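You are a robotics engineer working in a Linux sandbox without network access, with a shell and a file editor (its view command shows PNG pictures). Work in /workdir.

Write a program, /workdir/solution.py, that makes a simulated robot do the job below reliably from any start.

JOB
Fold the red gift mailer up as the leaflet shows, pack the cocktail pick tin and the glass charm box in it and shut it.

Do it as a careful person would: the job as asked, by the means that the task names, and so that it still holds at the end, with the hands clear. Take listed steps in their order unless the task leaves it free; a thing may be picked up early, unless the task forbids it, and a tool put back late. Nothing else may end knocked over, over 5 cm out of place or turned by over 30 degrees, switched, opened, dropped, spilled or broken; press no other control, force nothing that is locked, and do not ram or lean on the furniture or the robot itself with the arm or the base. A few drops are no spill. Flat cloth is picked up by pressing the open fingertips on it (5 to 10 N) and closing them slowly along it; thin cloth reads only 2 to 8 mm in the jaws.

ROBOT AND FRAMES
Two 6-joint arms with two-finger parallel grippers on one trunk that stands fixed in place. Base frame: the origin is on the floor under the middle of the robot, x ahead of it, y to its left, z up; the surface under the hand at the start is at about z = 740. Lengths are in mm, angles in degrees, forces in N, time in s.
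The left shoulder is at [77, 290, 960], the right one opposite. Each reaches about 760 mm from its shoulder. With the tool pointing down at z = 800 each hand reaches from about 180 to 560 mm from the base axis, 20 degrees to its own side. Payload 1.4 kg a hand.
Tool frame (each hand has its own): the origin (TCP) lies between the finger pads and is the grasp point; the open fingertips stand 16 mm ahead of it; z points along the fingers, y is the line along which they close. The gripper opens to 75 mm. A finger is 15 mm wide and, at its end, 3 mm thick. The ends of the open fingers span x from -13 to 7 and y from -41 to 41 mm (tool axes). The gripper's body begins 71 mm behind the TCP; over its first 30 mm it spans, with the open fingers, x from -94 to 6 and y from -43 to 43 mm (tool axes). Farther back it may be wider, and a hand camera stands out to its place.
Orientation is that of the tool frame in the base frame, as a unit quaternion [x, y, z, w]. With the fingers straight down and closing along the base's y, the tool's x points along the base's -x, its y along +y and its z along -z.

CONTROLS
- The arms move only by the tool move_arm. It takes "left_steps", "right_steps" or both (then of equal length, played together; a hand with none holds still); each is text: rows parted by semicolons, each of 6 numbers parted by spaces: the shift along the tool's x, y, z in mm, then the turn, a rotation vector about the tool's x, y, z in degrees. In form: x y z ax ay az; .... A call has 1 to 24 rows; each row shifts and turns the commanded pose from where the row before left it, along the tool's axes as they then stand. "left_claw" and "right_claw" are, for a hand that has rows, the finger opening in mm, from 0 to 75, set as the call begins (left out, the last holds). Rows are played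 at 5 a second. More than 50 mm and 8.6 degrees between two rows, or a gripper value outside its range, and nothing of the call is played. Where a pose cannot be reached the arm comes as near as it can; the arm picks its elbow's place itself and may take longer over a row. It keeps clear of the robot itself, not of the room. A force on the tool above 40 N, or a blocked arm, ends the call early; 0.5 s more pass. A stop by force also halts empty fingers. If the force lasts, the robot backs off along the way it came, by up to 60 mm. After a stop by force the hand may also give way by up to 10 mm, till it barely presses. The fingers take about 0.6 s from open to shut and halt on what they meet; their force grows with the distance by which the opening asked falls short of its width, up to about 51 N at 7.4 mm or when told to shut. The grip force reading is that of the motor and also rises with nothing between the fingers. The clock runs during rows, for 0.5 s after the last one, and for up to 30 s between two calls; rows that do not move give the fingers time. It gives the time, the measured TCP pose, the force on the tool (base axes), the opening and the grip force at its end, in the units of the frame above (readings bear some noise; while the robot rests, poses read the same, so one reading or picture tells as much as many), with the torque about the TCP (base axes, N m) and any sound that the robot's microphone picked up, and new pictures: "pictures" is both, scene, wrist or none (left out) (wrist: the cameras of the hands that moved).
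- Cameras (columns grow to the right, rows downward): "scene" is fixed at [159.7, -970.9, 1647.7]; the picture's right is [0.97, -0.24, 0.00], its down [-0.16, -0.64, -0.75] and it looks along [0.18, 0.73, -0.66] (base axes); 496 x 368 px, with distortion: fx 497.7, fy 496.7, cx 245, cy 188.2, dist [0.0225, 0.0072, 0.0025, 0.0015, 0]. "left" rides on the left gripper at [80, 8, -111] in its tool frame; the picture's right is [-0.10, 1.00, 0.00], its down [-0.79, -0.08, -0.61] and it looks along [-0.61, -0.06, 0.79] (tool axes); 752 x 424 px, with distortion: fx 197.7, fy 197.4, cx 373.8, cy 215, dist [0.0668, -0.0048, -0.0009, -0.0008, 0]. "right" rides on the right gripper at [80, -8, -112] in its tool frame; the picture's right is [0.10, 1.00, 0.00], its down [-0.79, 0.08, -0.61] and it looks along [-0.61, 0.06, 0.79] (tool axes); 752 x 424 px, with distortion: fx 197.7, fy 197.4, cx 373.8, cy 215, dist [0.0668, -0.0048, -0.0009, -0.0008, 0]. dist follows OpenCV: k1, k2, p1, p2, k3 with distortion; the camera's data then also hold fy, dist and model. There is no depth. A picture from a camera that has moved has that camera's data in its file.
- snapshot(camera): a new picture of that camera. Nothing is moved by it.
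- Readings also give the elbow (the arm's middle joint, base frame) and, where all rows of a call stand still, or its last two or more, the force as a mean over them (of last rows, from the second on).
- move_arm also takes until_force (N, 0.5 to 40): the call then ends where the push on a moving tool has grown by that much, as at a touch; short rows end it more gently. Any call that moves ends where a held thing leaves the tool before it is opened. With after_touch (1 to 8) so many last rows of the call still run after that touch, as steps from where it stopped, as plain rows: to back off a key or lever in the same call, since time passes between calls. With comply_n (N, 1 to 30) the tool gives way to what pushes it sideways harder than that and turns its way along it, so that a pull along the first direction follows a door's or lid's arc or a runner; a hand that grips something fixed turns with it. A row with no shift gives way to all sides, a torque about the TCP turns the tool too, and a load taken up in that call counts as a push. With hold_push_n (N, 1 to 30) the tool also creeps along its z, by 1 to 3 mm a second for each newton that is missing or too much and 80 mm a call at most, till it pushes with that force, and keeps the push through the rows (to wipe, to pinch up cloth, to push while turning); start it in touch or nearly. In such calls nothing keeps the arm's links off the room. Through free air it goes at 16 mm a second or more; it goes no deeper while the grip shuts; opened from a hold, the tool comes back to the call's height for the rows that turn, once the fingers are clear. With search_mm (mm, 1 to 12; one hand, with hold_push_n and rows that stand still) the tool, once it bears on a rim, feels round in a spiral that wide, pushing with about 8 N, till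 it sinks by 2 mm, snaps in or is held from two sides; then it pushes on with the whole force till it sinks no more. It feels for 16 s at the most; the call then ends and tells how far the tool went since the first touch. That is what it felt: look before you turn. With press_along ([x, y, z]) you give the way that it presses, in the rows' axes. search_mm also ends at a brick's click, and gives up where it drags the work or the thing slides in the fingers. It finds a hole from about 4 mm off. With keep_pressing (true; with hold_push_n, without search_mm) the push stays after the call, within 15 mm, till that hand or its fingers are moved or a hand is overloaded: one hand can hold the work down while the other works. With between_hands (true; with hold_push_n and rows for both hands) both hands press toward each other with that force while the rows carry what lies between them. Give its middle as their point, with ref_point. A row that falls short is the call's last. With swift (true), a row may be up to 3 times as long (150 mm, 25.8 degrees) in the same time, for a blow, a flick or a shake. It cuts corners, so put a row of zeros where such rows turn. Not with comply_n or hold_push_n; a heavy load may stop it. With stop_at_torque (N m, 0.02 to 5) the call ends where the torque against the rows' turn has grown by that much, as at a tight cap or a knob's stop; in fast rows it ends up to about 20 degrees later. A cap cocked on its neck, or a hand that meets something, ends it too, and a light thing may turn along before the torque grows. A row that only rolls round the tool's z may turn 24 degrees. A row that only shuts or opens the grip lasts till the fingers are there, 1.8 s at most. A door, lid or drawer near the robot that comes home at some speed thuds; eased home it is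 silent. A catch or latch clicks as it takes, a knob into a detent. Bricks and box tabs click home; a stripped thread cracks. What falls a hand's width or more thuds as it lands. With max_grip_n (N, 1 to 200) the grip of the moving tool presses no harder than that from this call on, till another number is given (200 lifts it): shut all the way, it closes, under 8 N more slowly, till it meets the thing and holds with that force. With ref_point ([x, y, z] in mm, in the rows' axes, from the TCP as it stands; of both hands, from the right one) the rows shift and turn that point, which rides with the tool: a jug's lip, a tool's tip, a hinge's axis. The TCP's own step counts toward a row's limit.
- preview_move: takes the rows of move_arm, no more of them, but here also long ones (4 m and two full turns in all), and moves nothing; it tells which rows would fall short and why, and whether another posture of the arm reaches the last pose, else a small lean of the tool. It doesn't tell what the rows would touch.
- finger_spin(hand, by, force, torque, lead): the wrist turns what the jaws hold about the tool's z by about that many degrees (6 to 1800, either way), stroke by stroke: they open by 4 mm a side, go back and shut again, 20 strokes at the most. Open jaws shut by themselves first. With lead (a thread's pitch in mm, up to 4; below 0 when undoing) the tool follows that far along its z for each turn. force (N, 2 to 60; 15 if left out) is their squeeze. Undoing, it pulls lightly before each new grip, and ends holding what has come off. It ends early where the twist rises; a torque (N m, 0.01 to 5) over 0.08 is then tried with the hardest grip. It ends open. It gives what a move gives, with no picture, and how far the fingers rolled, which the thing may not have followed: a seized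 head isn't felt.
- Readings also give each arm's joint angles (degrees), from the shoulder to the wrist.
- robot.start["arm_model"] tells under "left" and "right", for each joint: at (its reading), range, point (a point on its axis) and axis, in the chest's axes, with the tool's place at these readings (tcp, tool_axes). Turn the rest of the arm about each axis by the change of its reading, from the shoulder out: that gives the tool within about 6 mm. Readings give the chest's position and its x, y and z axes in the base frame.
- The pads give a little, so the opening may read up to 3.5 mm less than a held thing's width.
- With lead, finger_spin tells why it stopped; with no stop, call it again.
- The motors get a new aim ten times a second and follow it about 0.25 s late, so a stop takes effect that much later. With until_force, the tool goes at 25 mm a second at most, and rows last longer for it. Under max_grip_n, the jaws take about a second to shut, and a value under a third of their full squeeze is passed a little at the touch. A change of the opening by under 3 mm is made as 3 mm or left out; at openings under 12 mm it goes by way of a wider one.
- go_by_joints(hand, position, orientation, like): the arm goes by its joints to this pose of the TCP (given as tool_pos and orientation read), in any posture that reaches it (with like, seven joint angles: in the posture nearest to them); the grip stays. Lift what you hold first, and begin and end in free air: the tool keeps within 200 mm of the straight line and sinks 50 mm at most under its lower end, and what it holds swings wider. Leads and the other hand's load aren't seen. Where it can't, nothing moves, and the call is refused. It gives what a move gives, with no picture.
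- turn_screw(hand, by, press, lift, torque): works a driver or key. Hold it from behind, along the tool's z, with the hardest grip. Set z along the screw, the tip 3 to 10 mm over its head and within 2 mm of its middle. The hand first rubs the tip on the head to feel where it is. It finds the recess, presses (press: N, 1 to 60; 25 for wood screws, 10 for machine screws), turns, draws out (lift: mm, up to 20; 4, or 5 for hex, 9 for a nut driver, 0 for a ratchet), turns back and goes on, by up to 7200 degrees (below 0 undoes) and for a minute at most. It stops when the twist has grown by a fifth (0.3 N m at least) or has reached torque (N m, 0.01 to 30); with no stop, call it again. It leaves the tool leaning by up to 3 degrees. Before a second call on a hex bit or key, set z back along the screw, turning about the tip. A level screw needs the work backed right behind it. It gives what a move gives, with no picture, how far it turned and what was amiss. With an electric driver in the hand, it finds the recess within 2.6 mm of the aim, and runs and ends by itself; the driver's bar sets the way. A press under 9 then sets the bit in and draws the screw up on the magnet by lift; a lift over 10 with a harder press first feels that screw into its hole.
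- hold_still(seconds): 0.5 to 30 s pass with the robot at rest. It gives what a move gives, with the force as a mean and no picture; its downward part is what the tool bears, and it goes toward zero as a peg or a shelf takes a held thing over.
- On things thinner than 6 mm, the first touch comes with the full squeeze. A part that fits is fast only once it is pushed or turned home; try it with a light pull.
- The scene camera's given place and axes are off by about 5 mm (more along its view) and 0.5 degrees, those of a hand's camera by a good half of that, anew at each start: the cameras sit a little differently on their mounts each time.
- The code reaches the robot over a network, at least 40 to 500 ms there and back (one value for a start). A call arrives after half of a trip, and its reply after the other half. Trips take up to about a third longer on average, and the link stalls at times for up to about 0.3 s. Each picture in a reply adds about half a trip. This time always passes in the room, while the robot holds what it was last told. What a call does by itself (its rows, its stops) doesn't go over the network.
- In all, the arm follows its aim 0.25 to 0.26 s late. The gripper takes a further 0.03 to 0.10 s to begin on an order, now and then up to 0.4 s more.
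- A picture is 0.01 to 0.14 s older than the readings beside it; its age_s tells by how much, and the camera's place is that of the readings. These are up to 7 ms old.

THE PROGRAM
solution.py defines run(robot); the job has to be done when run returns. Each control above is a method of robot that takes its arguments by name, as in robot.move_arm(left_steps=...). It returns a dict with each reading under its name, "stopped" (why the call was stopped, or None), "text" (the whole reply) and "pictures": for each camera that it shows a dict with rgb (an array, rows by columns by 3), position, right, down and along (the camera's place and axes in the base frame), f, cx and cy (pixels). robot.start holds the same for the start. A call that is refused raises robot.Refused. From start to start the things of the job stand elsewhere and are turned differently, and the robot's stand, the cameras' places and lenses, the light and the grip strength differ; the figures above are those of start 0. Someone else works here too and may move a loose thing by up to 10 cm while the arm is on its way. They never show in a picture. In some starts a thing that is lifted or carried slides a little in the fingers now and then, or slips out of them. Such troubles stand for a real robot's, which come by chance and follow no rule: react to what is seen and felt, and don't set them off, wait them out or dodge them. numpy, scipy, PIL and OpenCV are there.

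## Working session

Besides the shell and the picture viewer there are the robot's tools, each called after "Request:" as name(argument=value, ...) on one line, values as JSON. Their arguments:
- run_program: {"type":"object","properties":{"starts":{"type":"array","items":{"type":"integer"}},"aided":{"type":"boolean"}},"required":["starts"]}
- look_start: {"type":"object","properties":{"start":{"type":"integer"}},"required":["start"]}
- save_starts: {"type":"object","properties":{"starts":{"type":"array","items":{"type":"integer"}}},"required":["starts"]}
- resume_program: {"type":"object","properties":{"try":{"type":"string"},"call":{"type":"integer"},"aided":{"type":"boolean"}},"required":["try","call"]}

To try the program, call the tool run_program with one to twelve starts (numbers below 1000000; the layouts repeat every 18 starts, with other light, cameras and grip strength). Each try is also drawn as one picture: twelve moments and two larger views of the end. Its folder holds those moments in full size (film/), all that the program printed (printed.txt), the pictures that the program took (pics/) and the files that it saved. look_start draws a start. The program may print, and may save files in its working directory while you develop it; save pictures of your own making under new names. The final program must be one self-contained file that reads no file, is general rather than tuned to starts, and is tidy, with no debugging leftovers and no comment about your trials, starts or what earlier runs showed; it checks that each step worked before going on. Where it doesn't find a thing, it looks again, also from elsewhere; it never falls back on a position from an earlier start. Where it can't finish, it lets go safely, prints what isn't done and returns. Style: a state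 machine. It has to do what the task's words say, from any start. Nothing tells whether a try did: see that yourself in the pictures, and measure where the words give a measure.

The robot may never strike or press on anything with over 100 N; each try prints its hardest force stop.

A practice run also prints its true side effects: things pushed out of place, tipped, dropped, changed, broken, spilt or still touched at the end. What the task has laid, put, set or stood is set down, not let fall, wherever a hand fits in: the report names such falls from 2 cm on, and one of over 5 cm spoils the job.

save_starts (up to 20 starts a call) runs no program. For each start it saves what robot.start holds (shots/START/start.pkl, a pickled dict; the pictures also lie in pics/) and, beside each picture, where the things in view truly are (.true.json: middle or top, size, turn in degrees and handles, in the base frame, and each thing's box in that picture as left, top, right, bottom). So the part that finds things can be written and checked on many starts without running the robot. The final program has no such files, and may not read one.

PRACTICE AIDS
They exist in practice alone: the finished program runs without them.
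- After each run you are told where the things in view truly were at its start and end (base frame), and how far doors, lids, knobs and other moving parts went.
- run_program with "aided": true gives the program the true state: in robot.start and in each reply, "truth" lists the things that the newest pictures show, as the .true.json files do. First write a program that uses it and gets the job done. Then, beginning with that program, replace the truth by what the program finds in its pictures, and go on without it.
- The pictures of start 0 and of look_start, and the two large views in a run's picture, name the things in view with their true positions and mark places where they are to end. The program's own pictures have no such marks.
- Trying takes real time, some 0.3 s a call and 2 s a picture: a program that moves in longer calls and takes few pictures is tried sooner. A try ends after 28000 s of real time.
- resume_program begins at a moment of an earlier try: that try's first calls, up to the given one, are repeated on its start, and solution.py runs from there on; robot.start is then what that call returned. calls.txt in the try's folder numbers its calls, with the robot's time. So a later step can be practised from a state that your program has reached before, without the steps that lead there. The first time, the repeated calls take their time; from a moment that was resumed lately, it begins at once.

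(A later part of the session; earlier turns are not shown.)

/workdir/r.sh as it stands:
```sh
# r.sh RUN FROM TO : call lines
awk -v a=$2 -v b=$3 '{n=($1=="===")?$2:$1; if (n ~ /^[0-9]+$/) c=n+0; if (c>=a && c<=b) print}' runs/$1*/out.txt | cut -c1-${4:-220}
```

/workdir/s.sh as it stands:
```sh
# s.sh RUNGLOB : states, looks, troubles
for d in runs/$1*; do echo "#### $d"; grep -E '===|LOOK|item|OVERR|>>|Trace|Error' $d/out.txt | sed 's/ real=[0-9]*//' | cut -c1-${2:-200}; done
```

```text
truly, at the end (base frame, mm): red gift mailer middle [412.0, -1.0, 741.0], turned -89.0 degrees; cocktail pick tin middle [426.0, 427.0, 749.0], turned -89.0 degrees; red gift mailer inside top [416.0, -1.0, 743.0], turned -89.0 degrees; glass charm box middle [399.0, -354.0, 750.0], turned 90.0 degrees; red gift mailer left lid wing middle [471.0, 104.0, 860.0], turned to -1.4 degrees (shut 90.0, open 0.0); red gift mailer right lid wing middle [472.0, -106.0, 860.0], turned to 1.3 degrees (shut 90.0, open 0.0); red gift mailer left wall top middle [411.0, 89.0, 805.0], turned to 78.5 degrees (shut 90.0, open 0.0); red gift mailer right wall top middle [413.0, -92.0, 805.0], turned to 81.9 degrees (shut 90.0, open 0.0); red gift mailer right outer wall middle [413.0, -95.0, 773.0], turned to 89.6 degrees (shut 90.0, open 0.0); red gift mailer left outer wall middle [411.0, 92.0, 773.0], turned to 89.7 degrees (shut 90.0, open 0.0); red gift mailer right inner wall middle [413.0, -88.0, 774.0], turned to 97.3 degrees (shut 90.0, open 0.0); red gift mailer left inner wall middle [411.0, 85.0, 775.0], turned to 100.8 degrees (shut 90.0, open 0.0); red gift mailer tuck flap middle [474.0, -1.0, 942.0], turned to -0.0 degrees (shut 90.0, open 0.0); red gift mailer lid middle [471.0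, -1.0, 859.0], turned to -1.0 degrees (shut 90.0, open 0.0); red gift mailer front wall middle [355.0, -2.0, 773.0], turned to 89.5 degrees (shut 90.0, open 0.0); red gift mailer back wall middle [469.0, -1.0, 773.0], turned to 89.2 degrees (shut 90.0, open 0.0)
truly, parts that move: red gift mailer left front ear turns from 90 (shut) to 0 (open) degrees: -0 at the start, -8.2 to 149.3 on the way, 89.5 at the end; red gift mailer left inner wall turns from 90 (shut) to 0 (open) degrees: 0 at the start, 0 to 110.6 on the way, 100.8 at the end; red gift mailer left wall top turns from 90 (shut) to 0 (open) degrees: 0 at the start, -0.4 to 99.5 on the way, 78.5 at the end; red gift mailer front wall turns from 90 (shut) to 0 (open) degrees: 0 at the start, 0 to 138.9 on the way, 89.5 at the end; door turns from 0 (shut) to 100 (open) degrees: 0 at the start, 0 to 0 on the way, 0 at the end; red gift mailer left outer wall turns from 90 (shut) to 0 (open) degrees: -0 at the start, -0.1 to 90.4 on the way, 89.7 at the end; red gift mailer right inner wall turns from 90 (shut) to 0 (open) degrees: 0 at the start, 0 to 109.3 on the way, 97.3 at the end; red gift mailer right back ear turns from 90 (shut) to 0 (open) degrees: 0 at the start, -21.5 to 156.2 on the way, 89.5 at the end
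pack: the fingers missed the cocktail pick tin
pack: a pose is out of reach
pack: a pose is out of reach
pack: a pose is out of reach
pack: a pose is out of reach
Not done: could not pack the cocktail pick tin (state pack; the steps after it are not done either).

start 27: the program ran to its end; ended at 1088 s after 434 calls; force stops 0; side effects: none; picture: runs/087_start27/film.png
truly, at the start (base frame, mm): red gift mailer middle [267.0, 127.0, 741.0], turned -71.0 degrees; cocktail pick tin middle [377.0, 374.0, 749.0], turned -24.0 degrees; red gift mailer inside top [271.0, 129.0, 743.0], turned -71.0 degrees; glass charm box middle [388.0, -214.0, 750.0], turned -151.0 degrees; red gift mailer right front ear middle [223.0, -10.0, 741.0], turned to -0.0 degrees (shut 90.0, open 0.0); red gift mailer right wall top middle [320.0, -23.0, 741.0], turned to 0.0 degrees (shut 90.0, open 0.0); red gift mailer right outer wall middle [308.0, 9.0, 741.0], turned to -0.0 degrees (shut 90.0, open 0.0); red gift mailer right inner wall middle [331.0, -56.0, 741.0], turned to 0.0 degrees (shut 90.0, open 0.0); red gift mailer left back ear middle [310.0, 265.0, 741.0], turned to 0.0 degrees (shut 90.0, open 0.0); red gift mailer left lid wing middle [397.0, 285.0, 741.0], turned to 0.0 degrees (shut 90.0, open 0.0); red gift mailer right back ear middle [387.0, 48.0, 741.0], turned to 0.0 degrees (shut 90.0, open 0.0); red gift mailer left outer wall middle [225.0, 245.0, 741.0], turned to -0.0 degrees (shut 90.0, open 0.0); red gift mailer front wall middle [184.0, 98.0, 741.0], turned to 0.0 degrees (shut 90.0, open 0.0); red gift mailer left wall top middle [214.0, 278.0, 741.0], turned to 0.0 degrees (shut 90.0, open 0.0); red gift mailer left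 inner wall middle [202.0, 310.0, 741.0], turned to 0.0 degrees (shut 90.0, open 0.0); red gift mailer back wall middle [350.0, 157.0, 741.0], turned to -0.0 degrees (shut 90.0, open 0.0)
truly, at the end (base frame, mm): red gift mailer left wall top middle [415.0, 102.0, 805.0], turned to 79.7 degrees (shut 90.0, open 0.0); red gift mailer right wall top middle [413.0, -79.0, 805.0], turned to 80.1 degrees (shut 90.0, open 0.0); red gift mailer left outer wall middle [415.0, 105.0, 773.0], turned to 89.6 degrees (shut 90.0, open 0.0); red gift mailer left inner wall middle [415.0, 98.0, 775.0], turned to 99.6 degrees (shut 90.0, open 0.0); red gift mailer right outer wall middle [413.0, -82.0, 773.0], turned to 89.6 degrees (shut 90.0, open 0.0); red gift mailer right inner wall middle [413.0, -75.0, 775.0], turned to 99.2 degrees (shut 90.0, open 0.0); red gift mailer right lid wing middle [414.0, -71.0, 779.0], turned to 89.0 degrees (shut 90.0, open 0.0); red gift mailer lid middle [414.0, 12.0, 802.0], turned to 91.5 degrees (shut 90.0, open 0.0); red gift mailer front wall middle [357.0, 12.0, 773.0], turned to 89.3 degrees (shut 90.0, open 0.0); red gift mailer back wall middle [470.0, 11.0, 773.0], turned to 90.9 degrees (shut 90.0, open 0.0); mailer leaflet middle [722.0, 160.0, 873.0], turned -94.0 degrees
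truly, parts that move: red gift mailer right front ear turns from 90 (shut) to 0 (open) degrees: -0 at the start, -11.2 to 148.2 on the way, 89.5 at the end; red gift mailer right wall top turns from 90 (shut) to 0 (open) degrees: 0 at the start, -0.5 to 99.3 on the way, 80.1 at the end; red gift mailer right outer wall turns from 90 (shut) to 0 (open) degrees: -0 at the start, -0 to 90.4 on the way, 89.6 at the end; red gift mailer right inner wall turns from 90 (shut) to 0 (open) degrees: 0 at the start, 0 to 103 on the way, 99.2 at the end; red gift mailer left back ear turns from 90 (shut) to 0 (open) degrees: 0 at the start, -25.5 to 158.8 on the way, 89.5 at the end; red gift mailer left lid wing turns from 90 (shut) to 0 (open) degrees: 0 at the start, -1.4 to 90.5 on the way, 89 at the end; red gift mailer right back ear turns from 90 (shut) to 0 (open) degrees: 0 at the start, -25.5 to 154.7 on the way, 89.5 at the end; red gift mailer left outer wall turns from 90 (shut) to 0 (open) degrees: -0 at the start, -2.1 to 90.4 on the way, 89.6 at the end
The mailer is folded, packed and shut.

start 28: the program ran to its end; ended at 953 s after 463 calls; force stops 0; side effects: none; picture: runs/087_start28/film.png
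truly, at the start (base frame, mm): red gift mailer middle [364.0, 6.0, 741.0], turned -83.0 degrees; cocktail pick tin middle [413.0, 258.0, 749.0], turned -40.0 degrees; red gift mailer inside top [368.0, 6.0, 743.0], turned -83.0 degrees; glass charm box middle [423.0, -311.0, 750.0], turned -116.0 degrees; red gift mailer right front ear middle [293.0, -119.0, 741.0], turned to -0.0 degrees (shut 90.0, open 0.0); red gift mailer right outer wall middle [380.0, -118.0, 741.0], turned to -0.0 degrees (shut 90.0, open 0.0); red gift mailer right wall top middle [384.0, -153.0, 741.0], turned to 0.0 degrees (shut 90.0, open 0.0); red gift mailer right inner wall middle [389.0, -187.0, 741.0], turned to 0.0 degrees (shut 90.0, open 0.0); red gift mailer left outer wall middle [349.0, 130.0, 741.0], turned to -0.0 degrees (shut 90.0, open 0.0); red gift mailer front wall middle [277.0, -5.0, 741.0], turned to 0.0 degrees (shut 90.0, open 0.0); red gift mailer left front ear middle [264.0, 109.0, 741.0], turned to -0.0 degrees (shut 90.0, open 0.0); red gift mailer left wall top middle [344.0, 165.0, 741.0], turned to 0.0 degrees (shut 90.0, open 0.0); red gift mailer left inner wall middle [340.0, 199.0, 741.0], turned to 0.0 degrees (shut 90.0, open 0.0); red gift mailer right back ear middle [465.0, -97.0, 741.0], turned to 0.0 degrees (shut 90.0, open 0.0); red gift mailer left back ear middle [436.0, 131.0, 741.0], turned to 0.0 degrees (shut 90.0, open 0.0); red gift mailer back wall middle [452.0, 17.0, 741.0], turned to -0.0 degrees (shut 90.0, open 0.0)
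truly, at the end (base frame, mm): red gift mailer left wall top middle [404.0, 100.0, 805.0], turned to 78.9 degrees (shut 90.0, open 0.0); red gift mailer right wall top middle [417.0, -80.0, 805.0], turned to 81.2 degrees (shut 90.0, open 0.0); red gift mailer left outer wall middle [404.0, 103.0, 773.0], turned to 89.7 degrees (shut 90.0, open 0.0); red gift mailer left inner wall middle [404.0, 96.0, 775.0], turned to 100.3 degrees (shut 90.0, open 0.0); red gift mailer right outer wall middle [417.0, -83.0, 773.0], turned to 89.6 degrees (shut 90.0, open 0.0); red gift mailer right inner wall middle [416.0, -76.0, 775.0], turned to 98.1 degrees (shut 90.0, open 0.0); red gift mailer right lid wing middle [417.0, -72.0, 779.0], turned to 89.0 degrees (shut 90.0, open 0.0); red gift mailer lid middle [411.0, 10.0, 802.0], turned to 91.5 degrees (shut 90.0, open 0.0); red gift mailer front wall middle [353.0, 6.0, 773.0], turned to 89.3 degrees (shut 90.0, open 0.0); red gift mailer back wall middle [466.0, 14.0, 773.0], turned to 90.9 degrees (shut 90.0, open 0.0)
truly, parts that move: red gift mailer right front ear turns from 90 (shut) to 0 (open) degrees: -0 at the start, -7.9 to 148.7 on the way, 89.5 at the end; red gift mailer right outer wall turns from 90 (shut) to 0 (open) degrees: -0 at the start, -0 to 90.4 on the way, 89.6 at the end; red gift mailer right wall top turns from 90 (shut) to 0 (open) degrees: 0 at the start, -0.4 to 99.1 on the way, 81.2 at the end; red gift mailer right inner wall turns from 90 (shut) to 0 (open) degrees: 0 at the start, 0 to 110 on the way, 98.1 at the end; red gift mailer left outer wall turns from 90 (shut) to 0 (open) degrees: -0 at the start, -1.5 to 90.4 on the way, 89.7 at the end; red gift mailer front wall turns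 from 90 (shut) to 0 (open) degrees: 0 at the start, 0 to 138.7 on the way, 89.3 at the end; red gift mailer left front ear turns from 90 (shut) to 0 (open) degrees: -0 at the start, -7.9 to 148.8 on the way, 89.5 at the end; red gift mailer left wall top turns from 90 (shut) to 0 (open) degrees: 0 at the start, -0.3 to 99.5 on the way, 78.9 at the end
The mailer is folded, packed and shut.

start 29: the program ran to its end; ended at 905 s after 441 calls; force stops 0; side effects: none; picture: runs/087_start29/film.png
truly, at the start (base frame, mm): red gift mailer middle [343.0, 128.0, 741.0], turned -99.0 degrees; cocktail pick tin middle [380.0, 416.0, 749.0], turned -87.0 degrees; red gift mailer inside top [347.0, 127.0, 743.0], turned -99.0 degrees; glass charm box middle [363.0, -256.0, 750.0], turned -132.0 degrees; red gift mailer right inner wall middle [312.0, -64.0, 741.0], turned to 0.0 degrees (shut 90.0, open 0.0); red gift mailer right wall top middle [318.0, -30.0, 741.0], turned to 0.0 degrees (shut 90.0, open 0.0); red gift mailer right outer wall middle [323.0, 4.0, 741.0], turned to -0.0 degrees (shut 90.0, open 0.0); red gift mailer right front ear middle [239.0, 28.0, 741.0], turned to -0.0 degrees (shut 90.0, open 0.0); red gift mailer right back ear middle [410.0, 1.0, 741.0], turned to 0.0 degrees (shut 90.0, open 0.0); red gift mailer left front ear middle [275.0, 255.0, 741.0], turned to -0.0 degrees (shut 90.0, open 0.0); red gift mailer left outer wall middle [362.0, 251.0, 741.0], turned to -0.0 degrees (shut 90.0, open 0.0); red gift mailer front wall middle [256.0, 141.0, 741.0], turned to 0.0 degrees (shut 90.0, open 0.0); red gift mailer left wall top middle [367.0, 286.0, 741.0], turned to 0.0 degrees (shut 90.0, open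 0.0); red gift mailer left inner wall middle [373.0, 319.0, 741.0], turned to 0.0 degrees (shut 90.0, open 0.0); red gift mailer left back ear middle [446.0, 228.0, 741.0], turned to 0.0 degrees (shut 90.0, open 0.0); red gift mailer back wall middle [430.0, 114.0, 741.0], turned to -0.0 degrees (shut 90.0, open 0.0)
truly, at the end (base frame, mm): red gift mailer left wall top middle [401.0, 91.0, 805.0], turned to 79.8 degrees (shut 90.0, open 0.0); red gift mailer right wall top middle [413.0, -89.0, 805.0], turned to 80.2 degrees (shut 90.0, open 0.0); red gift mailer left outer wall middle [401.0, 94.0, 773.0], turned to 89.6 degrees (shut 90.0, open 0.0); red gift mailer right outer wall middle [413.0, -93.0, 773.0], turned to 89.6 degrees (shut 90.0, open 0.0); red gift mailer left inner wall middle [401.0, 87.0, 775.0], turned to 99.4 degrees (shut 90.0, open 0.0); red gift mailer left lid wing middle [403.0, 83.0, 779.0], turned to 89.0 degrees (shut 90.0, open 0.0); red gift mailer right inner wall middle [413.0, -86.0, 775.0], turned to 99.1 degrees (shut 90.0, open 0.0); red gift mailer lid middle [408.0, 1.0, 802.0], turned to 91.5 degrees (shut 90.0, open 0.0); red gift mailer front wall middle [350.0, -3.0, 773.0], turned to 89.3 degrees (shut 90.0, open 0.0); red gift mailer tuck flap middle [353.0, -3.0, 772.0], turned to 88.1 degrees (shut 90.0, open 0.0); red gift mailer back wall middle [463.0, 4.0, 773.0], turned to 90.9 degrees (shut 90.0, open 0.0); mailer leaflet middle [732.0, 58.0, 873.0], turned -102.0 degrees
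truly, parts that move: red gift mailer right inner wall turns from 90 (shut) to 0 (open) degrees: 0 at the start, -0.3 to 105.4 on the way, 99.1 at the end; red gift mailer right wall top turns from 90 (shut) to 0 (open) degrees: 0 at the start, -0.5 to 99.2 on the way, 80.2 at the end; red gift mailer right outer wall turns from 90 (shut) to 0 (open) degrees: -0 at the start, -0.1 to 90.4 on the way, 89.6 at the end; red gift mailer right front ear turns from 90 (shut) to 0 (open) degrees: -0 at the start, -12.5 to 149.2 on the way, 89.5 at the end; red gift mailer right back ear turns from 90 (shut) to 0 (open) degrees: 0 at the start, -22.3 to 154.9 on the way, 89.5 at the end; red gift mailer left front ear turns from 90 (shut) to 0 (open) degrees: -0 at the start, -12.5 to 149 on the way, 89.5 at the end; red gift mailer left outer wall turns from 90 (shut) to 0 (open) degrees: -0 at the start, -0 to 90.4 on the way, 89.6 at the end; red gift mailer front wall turns from 90 (shut) to 0 (open) degrees: 0 at the start, 0 to 141 on the way, 89.3 at the end
calibrate: the fingers missed the glass charm box
The mailer is folded, packed and shut.
```

```bash
cd /workdir; for s in 21 25 26; do echo "#### $s"; n=$(grep -m1 -E '=== [0-9]+ pack' runs/087_start$s/out.txt | cut -d' ' -f2); sh r.sh 087_start$s $n $((n+34)) 150 | grep -v LOOK; done
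```

```text
#### 21
360 stand_by:876 L(-246 -32 149)e(-2 1 -1)o74 R(246 -25 148)e(1 2 -2)o75 M(-9 7 y2)
=== 360 lock_side_walls t=775 real=1094 [401.    0.1 -91.1] fw=89 bw=89 lfe=90 lbe=90 low=90 lwt=80 liw=99 rfe=90 rbe=90 row=90 rwt=79 riw=100
=== 360 pack t=775 real=1094 [401.    0.1 -91.1] fw=89 bw=89 lfe=90 lbe=90 low=90 lwt=80 liw=99 rfe=90 rbe=90 row=90 rwt=79 riw=100
361 pick:1302 L(-445 19 85)e(-4 -1 0)o74 M(-10 5 y2)
  item cocktail pick tin [425.5 445.5 -94. ] err [  1.5 -10.5] -2
362 pick:1309 L(-450 15 33)e(-4 -1 -1)o74 M(-10 5 y2)
363 pick:1309 L(-447 14 31)e(-1 -2 -3)o74 M(-10 5 y2)
364 pick:1310 L(-449 15 13)e(-3 -1 7)o74 M(-10 5 y2)
365 pick:1310 L(-448 16 12)e(-2 0 6)o74 M(-10 5 y2)
366 claw:731<pick:1311 L(-448 23 13)e(-2 7 7)o0 M(-10 5 y2)
367 withdraw:887 L(-447 22 13)e(1 -1 1)o20 R(247 -23 147)e(0 1 -1)o75 M(-10 5 y2)
368 withdraw:895 L(-444 23 113)e(2 1 -7)o20 R(270 -23 177)e(0 0 -3)o75 M(-10 5 y2)
369 stand_by:876 L(-240 -37 144)e(4 -1 -6)o75 R(243 -28 148)e(-2 -1 -2)o75 M(-10 5 y2)
=== 369 pack t=801 real=1117 [401.6   0.3 -91.1] fw=89 bw=89 lfe=90 lbe=90 low=90 lwt=80 liw=99 rfe=90 rbe=90 row=90 rwt=79 riw=100
370 pick:1302 L(-485 49 81)e(1 1 -4)o75 M(-10 4 y2)
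  item cocktail pick tin [457.5 492.5 -91. ] err [ 2.5 -7.5] -3
371 pick:1309 L(-491 46 30)e(2 -1 -4)o75 M(-10 4 y2)
372 pick:1309 L(-492 46 30)e(1 -1 -4)o75 M(-10 4 y2)
373 pick:1310 L(-494 46 4)e(-1 0 -2)o75 M(-10 4 y2)
374 pick:1310 L(-494 46 4)e(-1 0 -2)o75 M(-10 4 y2)
375 claw:731<pick:1311 L(-493 45 2)e(0 -2 -4)o42 M(-10 4 y2)
376 withdraw:887 L(-491 47 -1)e(2 2 -3)o62 R(242 -31 146)e(-2 -2 -2)o75 M(-10 4 y2)
377 withdraw:895 L(-487 50 114)e(4 3 -6)o62 R(266 -27 178)e(2 3 -1)o75 M(-10 4 y2)
378 stand_by:876 L(-241 -36 147)e(3 1 -3)o75 R(243 -25 149)e(-3 2 -1)o75 M(-10 4 y2)
=== 378 pack t=822 real=1133 [401.3   0.2 -91.1] fw=89 bw=89 lfe=90 lbe=90 low=90 lwt=80 liw=99 rfe=90 rbe=90 row=90 rwt=79 riw=100
379 pick:1302 L(-484 49 84)e(1 3 -1)o75 M(-10 5 y2)
  item cocktail pick tin [456.  490.5 -90. ] err [ 3.  -9.5] -1
380 pick:1309 L(-491 47 32)e(0 2 -2)o75 M(-10 5 y2)
381 pick:1309 L(-489 42 26)e(3 -3 -8)o75 M(-10 5 y2)
382 pick:1310 L(-491 44 5)e(0 -1 -1)o75 M(-10 5 y2)
383 pick:1310 L(-491 43 4)e(0 -2 -2)o75 M(-10 5 y2)
384 claw:731<pick:1311 L(-491 43 1)e(0 -2 -5)o42 M(-10 5 y2)
385 withdraw:887 L(-489 45 2)e(2 2 1)o62 R(241 -25 147)e(-2 0 -1)o75 M(-10 5 y2)
386 withdraw:895 L(-486 48 118)e(3 2 -2)o62 R(263 -24 178)e(-1 1 -2)o75 M(-10 5 y2)
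387 stand_by:876 L(-240 -36 151)e(4 0 1)o75 R(244 -26 150)e(-2 1 0)o75 M(-10 5 y2)
=== 387 pack t=844 real=1147 [401.3   0.1 -91.1] fw=89 bw=89 lfe=90 lbe=90 low=90 lwt=80 liw=99 rfe=90 rbe=90 row=90 rwt=79 riw=100
388 pick:1302 L(-484 46 86)e(1 2 1)o75 M(-10 5 y2)
  item cocktail pick tin [454.5 492.  -90. ] err [ 2.5 -8. ] -2
389 pick:1309 L(-490 44 34)e(3 1 0)o75 M(-10 5 y2)
390 pick:1309 L(-493 43 33)e(0 -1 -1)o75 M(-10 5 y2)
391 pick:1310 L(-493 43 7)e(-1 -1 1)o75 M(-10 5 y2)
392 pick:1310 L(-493 43 6)e(0 -1 0)o75 M(-10 5 y2)
393 claw:731<pick:1311 L(-493 43 5)e(0 -1 -1)o42 M(-10 5 y2)
394 withdraw:887 L(-492 44 4)e(1 1 -1)o62 R(242 -27 149)e(-1 0 0)o75 M(-10 5 y2)
#### 25
381 stand_by:876 L(-247 -32 149)e(-3 3 -1)o75 R(246 -35 149)e(0 3 -1)o75 M(-3 3 y-1)
=== 381 lock_side_walls t=871 real=1188 [413.7   5.1 -90.9] fw=90 bw=89 lfe=90 lbe=90 low=90 lwt=79 liw=100 llw=2 rfe=90 rbe=90 row=90 rwt=80 riw=99
=== 381 pack t=871 real=1188 [413.7   5.1 -90.9] fw=90 bw=89 lfe=90 lbe=90 low=90 lwt=79 liw=100 llw=2 rfe=90 rbe=90 row=90 rwt=80 riw=99
382 pick:1302 L(-426 75 88)e(-2 5 3)o75 M(0 -5 y0)
  item cocktail pick tin [496.  468.5  15. ] err [1.  1.5] 1
383 pick:1302 L(-467 77 84)e(-3 2 -1)o75 M(0 -5 y0)
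  item cocktail pick tin [494.5 470.   15. ] err [-0.5  3. ] 1
384 pick:1309 L(-471 76 38)e(-5 2 4)o75 M(0 -5 y0)
385 pick:1309 L(-467 73 33)e(-1 -1 -1)o75 M(0 -5 y0)
386 pick:1310 L(-468 73 7)e(-2 0 1)o75 M(0 -5 y0)
387 pick:1310 L(-467 73 6)e(-1 0 0)o75 M(0 -5 y0)
388 claw:731<pick:1311 L(-467 73 2)e(-1 -1 -4)o42 M(0 -5 y0)
389 carry:1321<stow:1349 L(-168 -16 88)e(2 -6 -6)o42 M(0 -5 y0)
390 carry:1321<stow:1351 L(0 -2 56)e(0 -6 -4)o42 M(0 -5 y0)
391 set_down:1327 L(-5 2 13)e(-5 -10 -8)o42 M(0 -5 y0)
392 set_down:1327 L(-2 9 16)e(-2 -3 -4)o42 M(0 -5 y0)
393 carry:1321<set_down:1328 L(0 12 14)e(0 0 5)o42 M(0 -5 y0)
394 set_down:1329 L(-1 11 15)e(0 0 1)o42 M(0 -5 y0)
395 claw:731<set_down:1330 L(0 12 15)e(0 0 1)o52 M(0 -5 y0)
396 stow:1355 L(-169 -14 130)e(1 6 5)o52 M(0 -5 y0)
397 stand_by:876 L(-245 -39 153)e(-3 9 3)o75 R(247 -36 149)e(-1 4 -1)o75 M(0 -5 y0)
=== 397 pack t=910 real=1222 [413.3   5.3 -90.8] fw=90 bw=89 lfe=90 lbe=90 low=90 lwt=79 liw=100 llw=2 rfe=90 rbe=90 row=90 rwt=80 riw=99
398 stand_by:876 L(-308 -5 211)e(-6 12 1)o75 R(304 -9 205)e(-3 0 -5)o75 M(0 -4 y0)
399 stand_by:876 L(-193 -75 197)e(-1 -4 -3)o75 R(193 -64 197)e(-5 1 -3)o75 M(0 -4 y0)
400 withdraw:887 L(-193 -75 196)e(-1 0 0)o75 R(194 -64 197)e(1 0 0)o75 M(0 -4 y0)
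401 withdraw:895 L(-214 -73 228)e(3 2 -1)o75 R(218 -63 227)e(1 1 -3)o75 M(0 -4 y0)
402 stand_by:876 L(-241 -45 152)e(2 1 2)o75 R(251 -41 151)e(4 -1 1)o75 M(0 -4 y0)
=== 402 pack t=921 real=1232 [413.7   5.1 -90.8] fw=90 bw=89 lfe=90 lbe=90 low=90 lwt=79 liw=100 llw=2 rfe=90 rbe=90 row=90 rwt=80 riw=99
403 stand_by:876 L(-302 -9 211)e(1 9 1)o75 R(306 -10 213)e(-1 -1 3)o75 M(0 -5 y0)
404 stand_by:876 L(-189 -74 199)e(3 -2 -1)o75 R(196 -68 206)e(-2 -2 6)o75 M(0 -5 y0)
405 withdraw:887 L(-189 -73 199)e(-1 0 0)o75 R(196 -67 205)e(1 2 -1)o75 M(0 -5 y0)
406 withdraw:895 L(-211 -72 233)e(2 2 1)o75 R(217 -65 231)e(-2 1 -6)o75 M(0 -5 y0)
407 stand_by:876 L(-240 -46 152)e(2 1 2)o75 R(246 -38 148)e(-2 2 -2)o75 M(0 -5 y0)
=== 407 pack t=931 real=1241 [413.2   5.2 -90.8] fw=90 bw=89 lfe=90 lbe=90 low=90 lwt=79 liw=100 llw=2 rfe=90 rbe=90 row=90 rwt=80 riw=99
408 stand_by:876 L(-303 -11 210)e(0 6 0)o75 R(306 -9 208)e(-1 0 -2)o75 M(0 -4 y0)
409 stand_by:876 L(-184 -73 204)e(8 -2 4)o75 R(195 -64 200)e(-3 1 0)o75 M(0 -4 y0)
410 withdraw:887 L(-186 -72 204)e(-1 1 0)o75 R(195 -63 200)e(0 1 0)o75 M(0 -4 y0)
411 withdraw:895 L(-210 -71 237)e(-1 2 1)o75 R(216 -62 228)e(-2 1 -5)o75 M(0 -4 y0)
412 stand_by:876 L(-241 -45 151)e(2 2 1)o75 R(244 -38 150)e(-4 2 0)o75 M(0 -4 y0)
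=== 412 pack t=942 real=1251 [413.4   5.1 -90.8] fw=90 bw=89 lfe=90 lbe=90 low=90 lwt=79 liw=100 llw=2 rfe=90 rbe=90 row=90 rwt=80 riw=99
413 stand_by:876 L(-305 -12 210)e(-2 6 0)o75 R(304 -7 211)e(-3 2 1)o75 M(0 -4 y0)
414 stand_by:876 L(-189 -71 202)e(3 0 2)o75 R(192 -66 200)e(-6 0 0)o75 M(0 -4 y0)
415 withdraw:887 L(-189 -71 202)e(-1 0 0)o75 R(193 -66 199)e(0 0 -1)o75 M(0 -4 y0)
#### 26
360 stand_by:876 L(-247 -41 151)e(-2 3 1)o75 R(247 -46 149)e(1 1 -1)o75 M(4 -3 y1)
=== 360 lock_side_walls t=828 real=1169 [415.2   1.  -89.4] fw=90 bw=89 lfe=90 lbe=90 low=90 lwt=78 liw=101 rfe=90 rbe=90 row=90 rwt=82 riw=97
=== 360 pack t=828 real=1169 [415.2   1.  -89.4] fw=90 bw=89 lfe=90 lbe=90 low=90 lwt=78 liw=101 rfe=90 rbe=90 row=90 rwt=82 riw=97
361 pick:1302 L(-495 78 89)e(-3 3 4)o75 M(2 -3 y0)
  item cocktail pick tin [488.5 503.5 -87. ] err [2.5 3.5] 1
362 pick:1309 L(-503 79 36)e(-1 1 2)o75 M(2 -3 y0)
363 pick:1309 L(-503 78 34)e(-1 -1 0)o75 M(2 -3 y0)
364 pick:1310 L(-503 79 6)e(-1 0 0)o75 M(2 -3 y0)
365 claw:731<pick:1311 L(-503 76 3)e(-1 -2 -3)o0 M(2 -3 y0)
366 withdraw:887 L(-505 76 2)e(-2 0 0)o20 R(247 -45 150)e(1 1 0)o75 M(2 -3 y0)
367 withdraw:895 L(-508 77 116)e(-3 1 -4)o20 R(271 -45 182)e(1 0 -1)o75 M(2 -3 y0)
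368 stand_by:876 L(-245 -42 150)e(0 1 0)o75 R(244 -51 148)e(-1 -3 -2)o75 M(2 -3 y0)
=== 368 pack t=854 real=1185 [415.3   1.  -89.4] fw=90 bw=89 lfe=90 lbe=90 low=90 lwt=78 liw=101 rfe=90 rbe=90 row=90 rwt=82 riw=97
369 pick:1302 L(-420 27 85)e(-3 3 0)o75 M(2 -3 y0)
  item cocktail pick tin [437. 428. -89.] err [2. 1.] -2
370 pick:1309 L(-430 27 34)e(-3 1 0)o75 M(2 -3 y0)
371 pick:1309 L(-428 24 32)e(-2 -2 -2)o75 M(2 -3 y0)
372 pick:1310 L(-429 25 6)e(-2 -1 0)o75 M(2 -3 y0)
373 pick:1310 L(-428 25 6)e(-1 -1 0)o75 M(2 -3 y0)
374 claw:731<pick:1311 L(-427 25 3)e(-1 -1 -3)o42 M(2 -3 y0)
375 withdraw:887 L(-423 27 2)e(4 2 -1)o62 R(243 -52 148)e(-1 -1 0)o75 M(2 -3 y0)
376 withdraw:895 L(-418 29 116)e(5 3 -4)o62 R(267 -52 181)e(1 1 1)o75 M(2 -3 y0)
377 stand_by:876 L(-241 -41 148)e(4 1 -2)o75 R(245 -49 150)e(0 -2 0)o75 M(2 -3 y0)
=== 377 pack t=876 real=1202 [415.2   1.1 -89.4] fw=90 bw=89 lfe=90 lbe=90 low=90 lwt=78 liw=101 rfe=90 rbe=90 row=90 rwt=82 riw=97
378 pick:1302 L(-414 24 83)e(3 2 -2)o75 M(2 -3 y0)
  item cocktail pick tin [435. 428. -89.] err [1. 1.] -1
379 pick:1309 L(-424 23 30)e(3 -1 -4)o75 M(2 -3 y0)
380 pick:1309 L(-425 23 30)e(2 -1 -4)o75 M(2 -3 y0)
381 pick:1310 L(-426 25 5)e(1 0 -1)o75 M(2 -3 y0)
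382 pick:1310 L(-426 23 5)e(1 -1 -1)o75 M(2 -3 y0)
383 claw:731<pick:1311 L(-427 22 4)e(0 -2 -2)o42 M(2 -3 y0)
384 withdraw:887 L(-427 25 4)e(0 3 1)o62 R(243 -53 145)e(-1 -3 -3)o75 M(2 -3 y0)
385 withdraw:895 L(-426 28 119)e(1 3 -1)o62 R(267 -52 180)e(1 1 1)o75 M(2 -3 y0)
386 stand_by:876 L(-243 -39 151)e(2 4 1)o75 R(245 -50 150)e(0 -2 0)o75 M(2 -3 y0)
=== 386 pack t=898 real=1218 [415.3   1.1 -89.4] fw=90 bw=89 lfe=90 lbe=90 low=90 lwt=78 liw=101 rfe=90 rbe=90 row=90 rwt=82 riw=97
387 pick:1302 L(-417 23 85)e(-2 3 0)o75 M(2 -3 y0)
  item cocktail pick tin [433.  429.5 -89. ] err [1.  2.5] 0
388 pick:1309 L(-430 23 33)e(-2 1 -1)o75 M(2 -3 y0)
389 pick:1309 L(-430 20 32)e(-1 -2 -2)o75 M(2 -3 y0)
390 pick:1310 L(-430 20 6)e(-2 -2 0)o75 M(2 -3 y0)
391 pick:1310 L(-428 19 3)e(0 -3 -3)o75 M(2 -3 y0)
392 claw:731<pick:1311 L(-429 19 3)e(-1 -3 -3)o42 M(2 -3 y0)
393 withdraw:887 L(-427 22 4)e(2 2 0)o62 R(244 -53 147)e(-1 -3 -3)o75 M(2 -3 y0)
394 withdraw:895 L(-424 24 119)e(2 2 -1)o62 R(269 -53 181)e(2 1 1)o75 M(2 -3 y0)
```

```bash
cd /workdir && cat h.py t33.py; ls runs/087_start25/ | grep -E 'look_(38|39|40)'; ls runs/087_start25/pics | tail -70 | head -20
```

```text
"""offline harness for looks"""
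import pickle,glob,sys,re,os,numpy as np,cv2
src=''
for f in sorted(glob.glob('/workdir/src/[a-f]_*.py')): src+=open(f).read()+'\n\n'
src+=open('/workdir/src/z_dev.py').read()
exec(compile(src,'sol','exec'))
START=pickle.load(open('/workdir/shots/0/start.pkl','rb'))
class Bot:
    start=START
    class Refused(Exception): pass
def load(path):
    d=pickle.load(open(path,'rb')); job=Job(Bot); DEV.restore(job,d); job.hands.reply=d['reply']; return job,d
def looks(pat):
    o=[]
    for r in sorted(glob.glob('/workdir/runs/'+pat)): o+=sorted(glob.glob(r+'/look_*.pkl'),key=lambda p:int(re.findall(r'\d+',p)[-1]))
    return o
def tag(p): return p.split('/')[-2].replace('start','')+':'+re.findall(r'\d+',p)[-1]
def draw(job,d,views,scale=2,size=(330,260),raw=False):
    out=[]
    for k,v in views.items():
        img=d['reply']['pictures'][NAME.get(k,k)]['rgb'][...,::-1].copy(); s=scale*(2 if k=='scene' else 1)
        c=v.project(job.mailer.frame()[0]+40*Z); M=np.array([[s,0,size[0]*scale/2-s*c[0]],[0,s,size[1]*scale/2-s*c[1]]])
        img[cv2.morphologyEx(v.hidden,cv2.MORPH_GRADIENT,np.ones((2,2),np.uint8))>0]=(255,0,255)
        im=cv2.warpAffine(img,M,(size[0]*scale,size[1]*scale),flags=cv2.INTER_CUBIC)
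        if not raw:
            for o in job.mailer.outlines(v.eye):
                cv2.polylines(im,[np.int32((v.project(o)*s+M[:,2])*16)],True,(255,255,0),1,cv2.LINE_AA,4)
        out.append(im)
    return np.hstack(out)
from scipy.optimize import least_squares
def _centres():
    C={}
    for k,(p,_,_,o) in PANELS.items():
        o=np.array(o,float); C[k]=(o.min(0)+o.max(0))/2
    return C
CEN=_centres()
def truth(d):
    """complete truth: place, angles (fresh ones, the others fitted to the centres of fresh parts)"""
    T=d['T']; m=Mailer(); t=T.get('red gift mailer')
    if t is None: return None
    m.place=vec(*t['centre'][:2],t['yaw']); fresh=[k for k,n in TN.items() if n in T and T[n]['n']==d['n']]
    for k,n in TN.items(): m.angle[k]=T[n]['now'] if n in T else 0.0
    m.angle['base']=float(t['tilt']) if t['tilt']>4 else 0.0
    free=[k for k in TN if k not in fresh and any(hangs_on(f,k) for f in fresh)]
    old=vec(*[m.angle[k] for k in free])
    def res(x):
        for k,v in zip(free,x): m.angle[k]=v
        P=m.panels(); return np.concatenate([P[k][0]@vec(*CEN[k],0)+P[k][1]-T[TN[k]]['centre'] for k in fresh]+[0.02*(x-old)])
    if free and not m.angle['base']:
        x=least_squares(res,old).x; x=np.where(abs(x-old)<3,old,x); res(x)
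    m.sure=set(fresh+free); m.fresh=t['n']==d['n']
    return m
from h import *
for run in sys.argv[1:]:
    o={0:[],1:[]}
    for p in looks(run)[::2]:
        job,d=load(p); m=truth(d)
        if d['kind']!='look': continue
        V_=job.hands.views(); views=list(V_.values())
        for k,it in enumerate(job.items):
            t=d['T'].get(it.name)
            if it in job.packed or not t: continue
            ok=find_item(it,views,130) or find_item(it,views,600)
            sh=search(it, views, it.colour, 2, [0], 1.5, 100)
            o[k].append('(%.0f %.0f %.0f)%d'%(*(it.place[:2]-t['centre'][:2]),(it.place[2]-t['yaw']+90)%180-90,sh*10) if ok else 'X%d'%(sh*10))
    print(run); print(' '.join(o[0])); print(' '.join(o[1]))
look_381.pkl
look_397.pkl
look_402.pkl
look_407.pkl
478_right.json
478_right.png
478_scene.json
478_scene.png
479_left.json
479_left.png
479_right.json
479_right.png
479_scene.json
479_scene.png
480_left.json
480_left.png
480_right.json
480_right.png
480_scene.json
480_scene.png
483_left.json
483_left.png
483_right.json
483_right.png
```

```bash
cd /workdir && sh s.sh 087_start20 170 | tail -22; n=$(grep -E '=== [0-9]+ lock' runs/087_start20/out.txt | sed -n 3p | cut -d' ' -f2); echo $n
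```

```text
356 press_rim:1276 L(-89 -13 64)e(-2 -5 -2)o0 M(16 -3 y-3) >> ['stops so far: 1, the hardest at 52 N']
357 press_rim:1280 L(-87 -13 64)e(2 0 0)o0 M(16 -3 y-3) >> ['stops so far: 1, the hardest at 52 N']
358 press_rim:1280 L(-86 -14 64)e(1 -1 0)o0 M(16 -3 y-3) >> ['stops so far: 1, the hardest at 52 N']
359 press_rim:1280 L(-84 -14 64)e(2 0 0)o0 M(16 -3 y-3) >> ['stops so far: 1, the hardest at 52 N']
360 lift:769<press_rim:1281 L(-84 -12 106)e(0 3 2)o0 M(16 -3 y-3) >> ['stops so far: 1, the hardest at 52 N']
361 press_rim:1282 L(-191 -17 128)e(-1 3 3)o0 M(16 -3 y-3) >> ['stops so far: 1, the hardest at 52 N']
362 stand_by:876 L(-251 -19 149)e(-5 3 -1)o75 R(248 -34 153)e(4 4 3)o75 M(16 -3 y-3) >> ['stops so far: 1, the hardest at 52 N']
  LOOK True est fw=93 bw=90 err [ 2.  16.   2.9] lwt=80/85 liw=99/94 
=== 362 lock_side_walls t=800 [392.   -0.  -88.1] fw=89 bw=89 lfe=90 lbe=90 low=90 lwt=85 liw=94 rfe=90 rbe=90 row=90 rwt=81 riw=98
363 press_rim:1274 L(-94 -9 99)e(1 -1 1)o0 M(16 -3 y-3) >> ['stops so far: 1, the hardest at 52 N']
364 press_rim:1275 L(-86 -7 76)e(1 1 0)o0 M(16 -3 y-3) >> ['stops so far: 1, the hardest at 52 N']
365 press_rim:1276 L(-89 -13 64)e(-2 -5 -2)o0 M(16 -3 y-3) >> ['stops so far: 1, the hardest at 52 N']
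366 press_rim:1280 L(-87 -13 65)e(2 0 0)o0 M(16 -3 y-3) >> ['stops so far: 1, the hardest at 52 N']
367 press_rim:1280 L(-86 -14 64)e(1 0 0)o0 M(16 -3 y-3) >> ['stops so far: 1, the hardest at 52 N']
368 press_rim:1280 L(-84 -14 64)e(2 0 0)o0 M(16 -3 y-3) >> ['stops so far: 1, the hardest at 52 N']
369 lift:769<press_rim:1281 L(-84 -10 105)e(1 3 1)o0 M(17 -3 y-3) >> ['stops so far: 1, the hardest at 52 N']
370 press_rim:1282 L(-192 -16 126)e(-2 4 1)o0 M(17 -3 y-3) >> ['stops so far: 1, the hardest at 52 N']
371 stand_by:876 L(-251 -20 149)e(-5 2 -1)o75 R(247 -34 153)e(3 4 3)o75 M(17 -3 y-3) >> ['stops so far: 1, the hardest at 52 N']
  LOOK True est fw=93 bw=90 err [ 1.7 16.5  2.9] fw=93/89 lwt=80/85 liw=99/94 
=== 371 lock_side_walls t=821 [391.7  -0.5 -88.1] fw=89 bw=89 lfe=90 lbe=90 low=90 lwt=85 liw=94 rfe=90 rbe=90 row=90 rwt=81 riw=98
372 withdraw:887 L(-255 -18 147)e(-4 2 -1)o75 R(249 -31 157)e(2 2 4)o75 M(16 -2 y-3) >> ['stops so far: 1, the hardest at 52 N']
373 withdraw:895 L(-283 -15 179)e(-5 2 -1)o75 R(275 -30 194)e(3 2 4)o75 M(16 -2 y-3) >> ['stops so far: 1, the hardest at 52 N']
305
```

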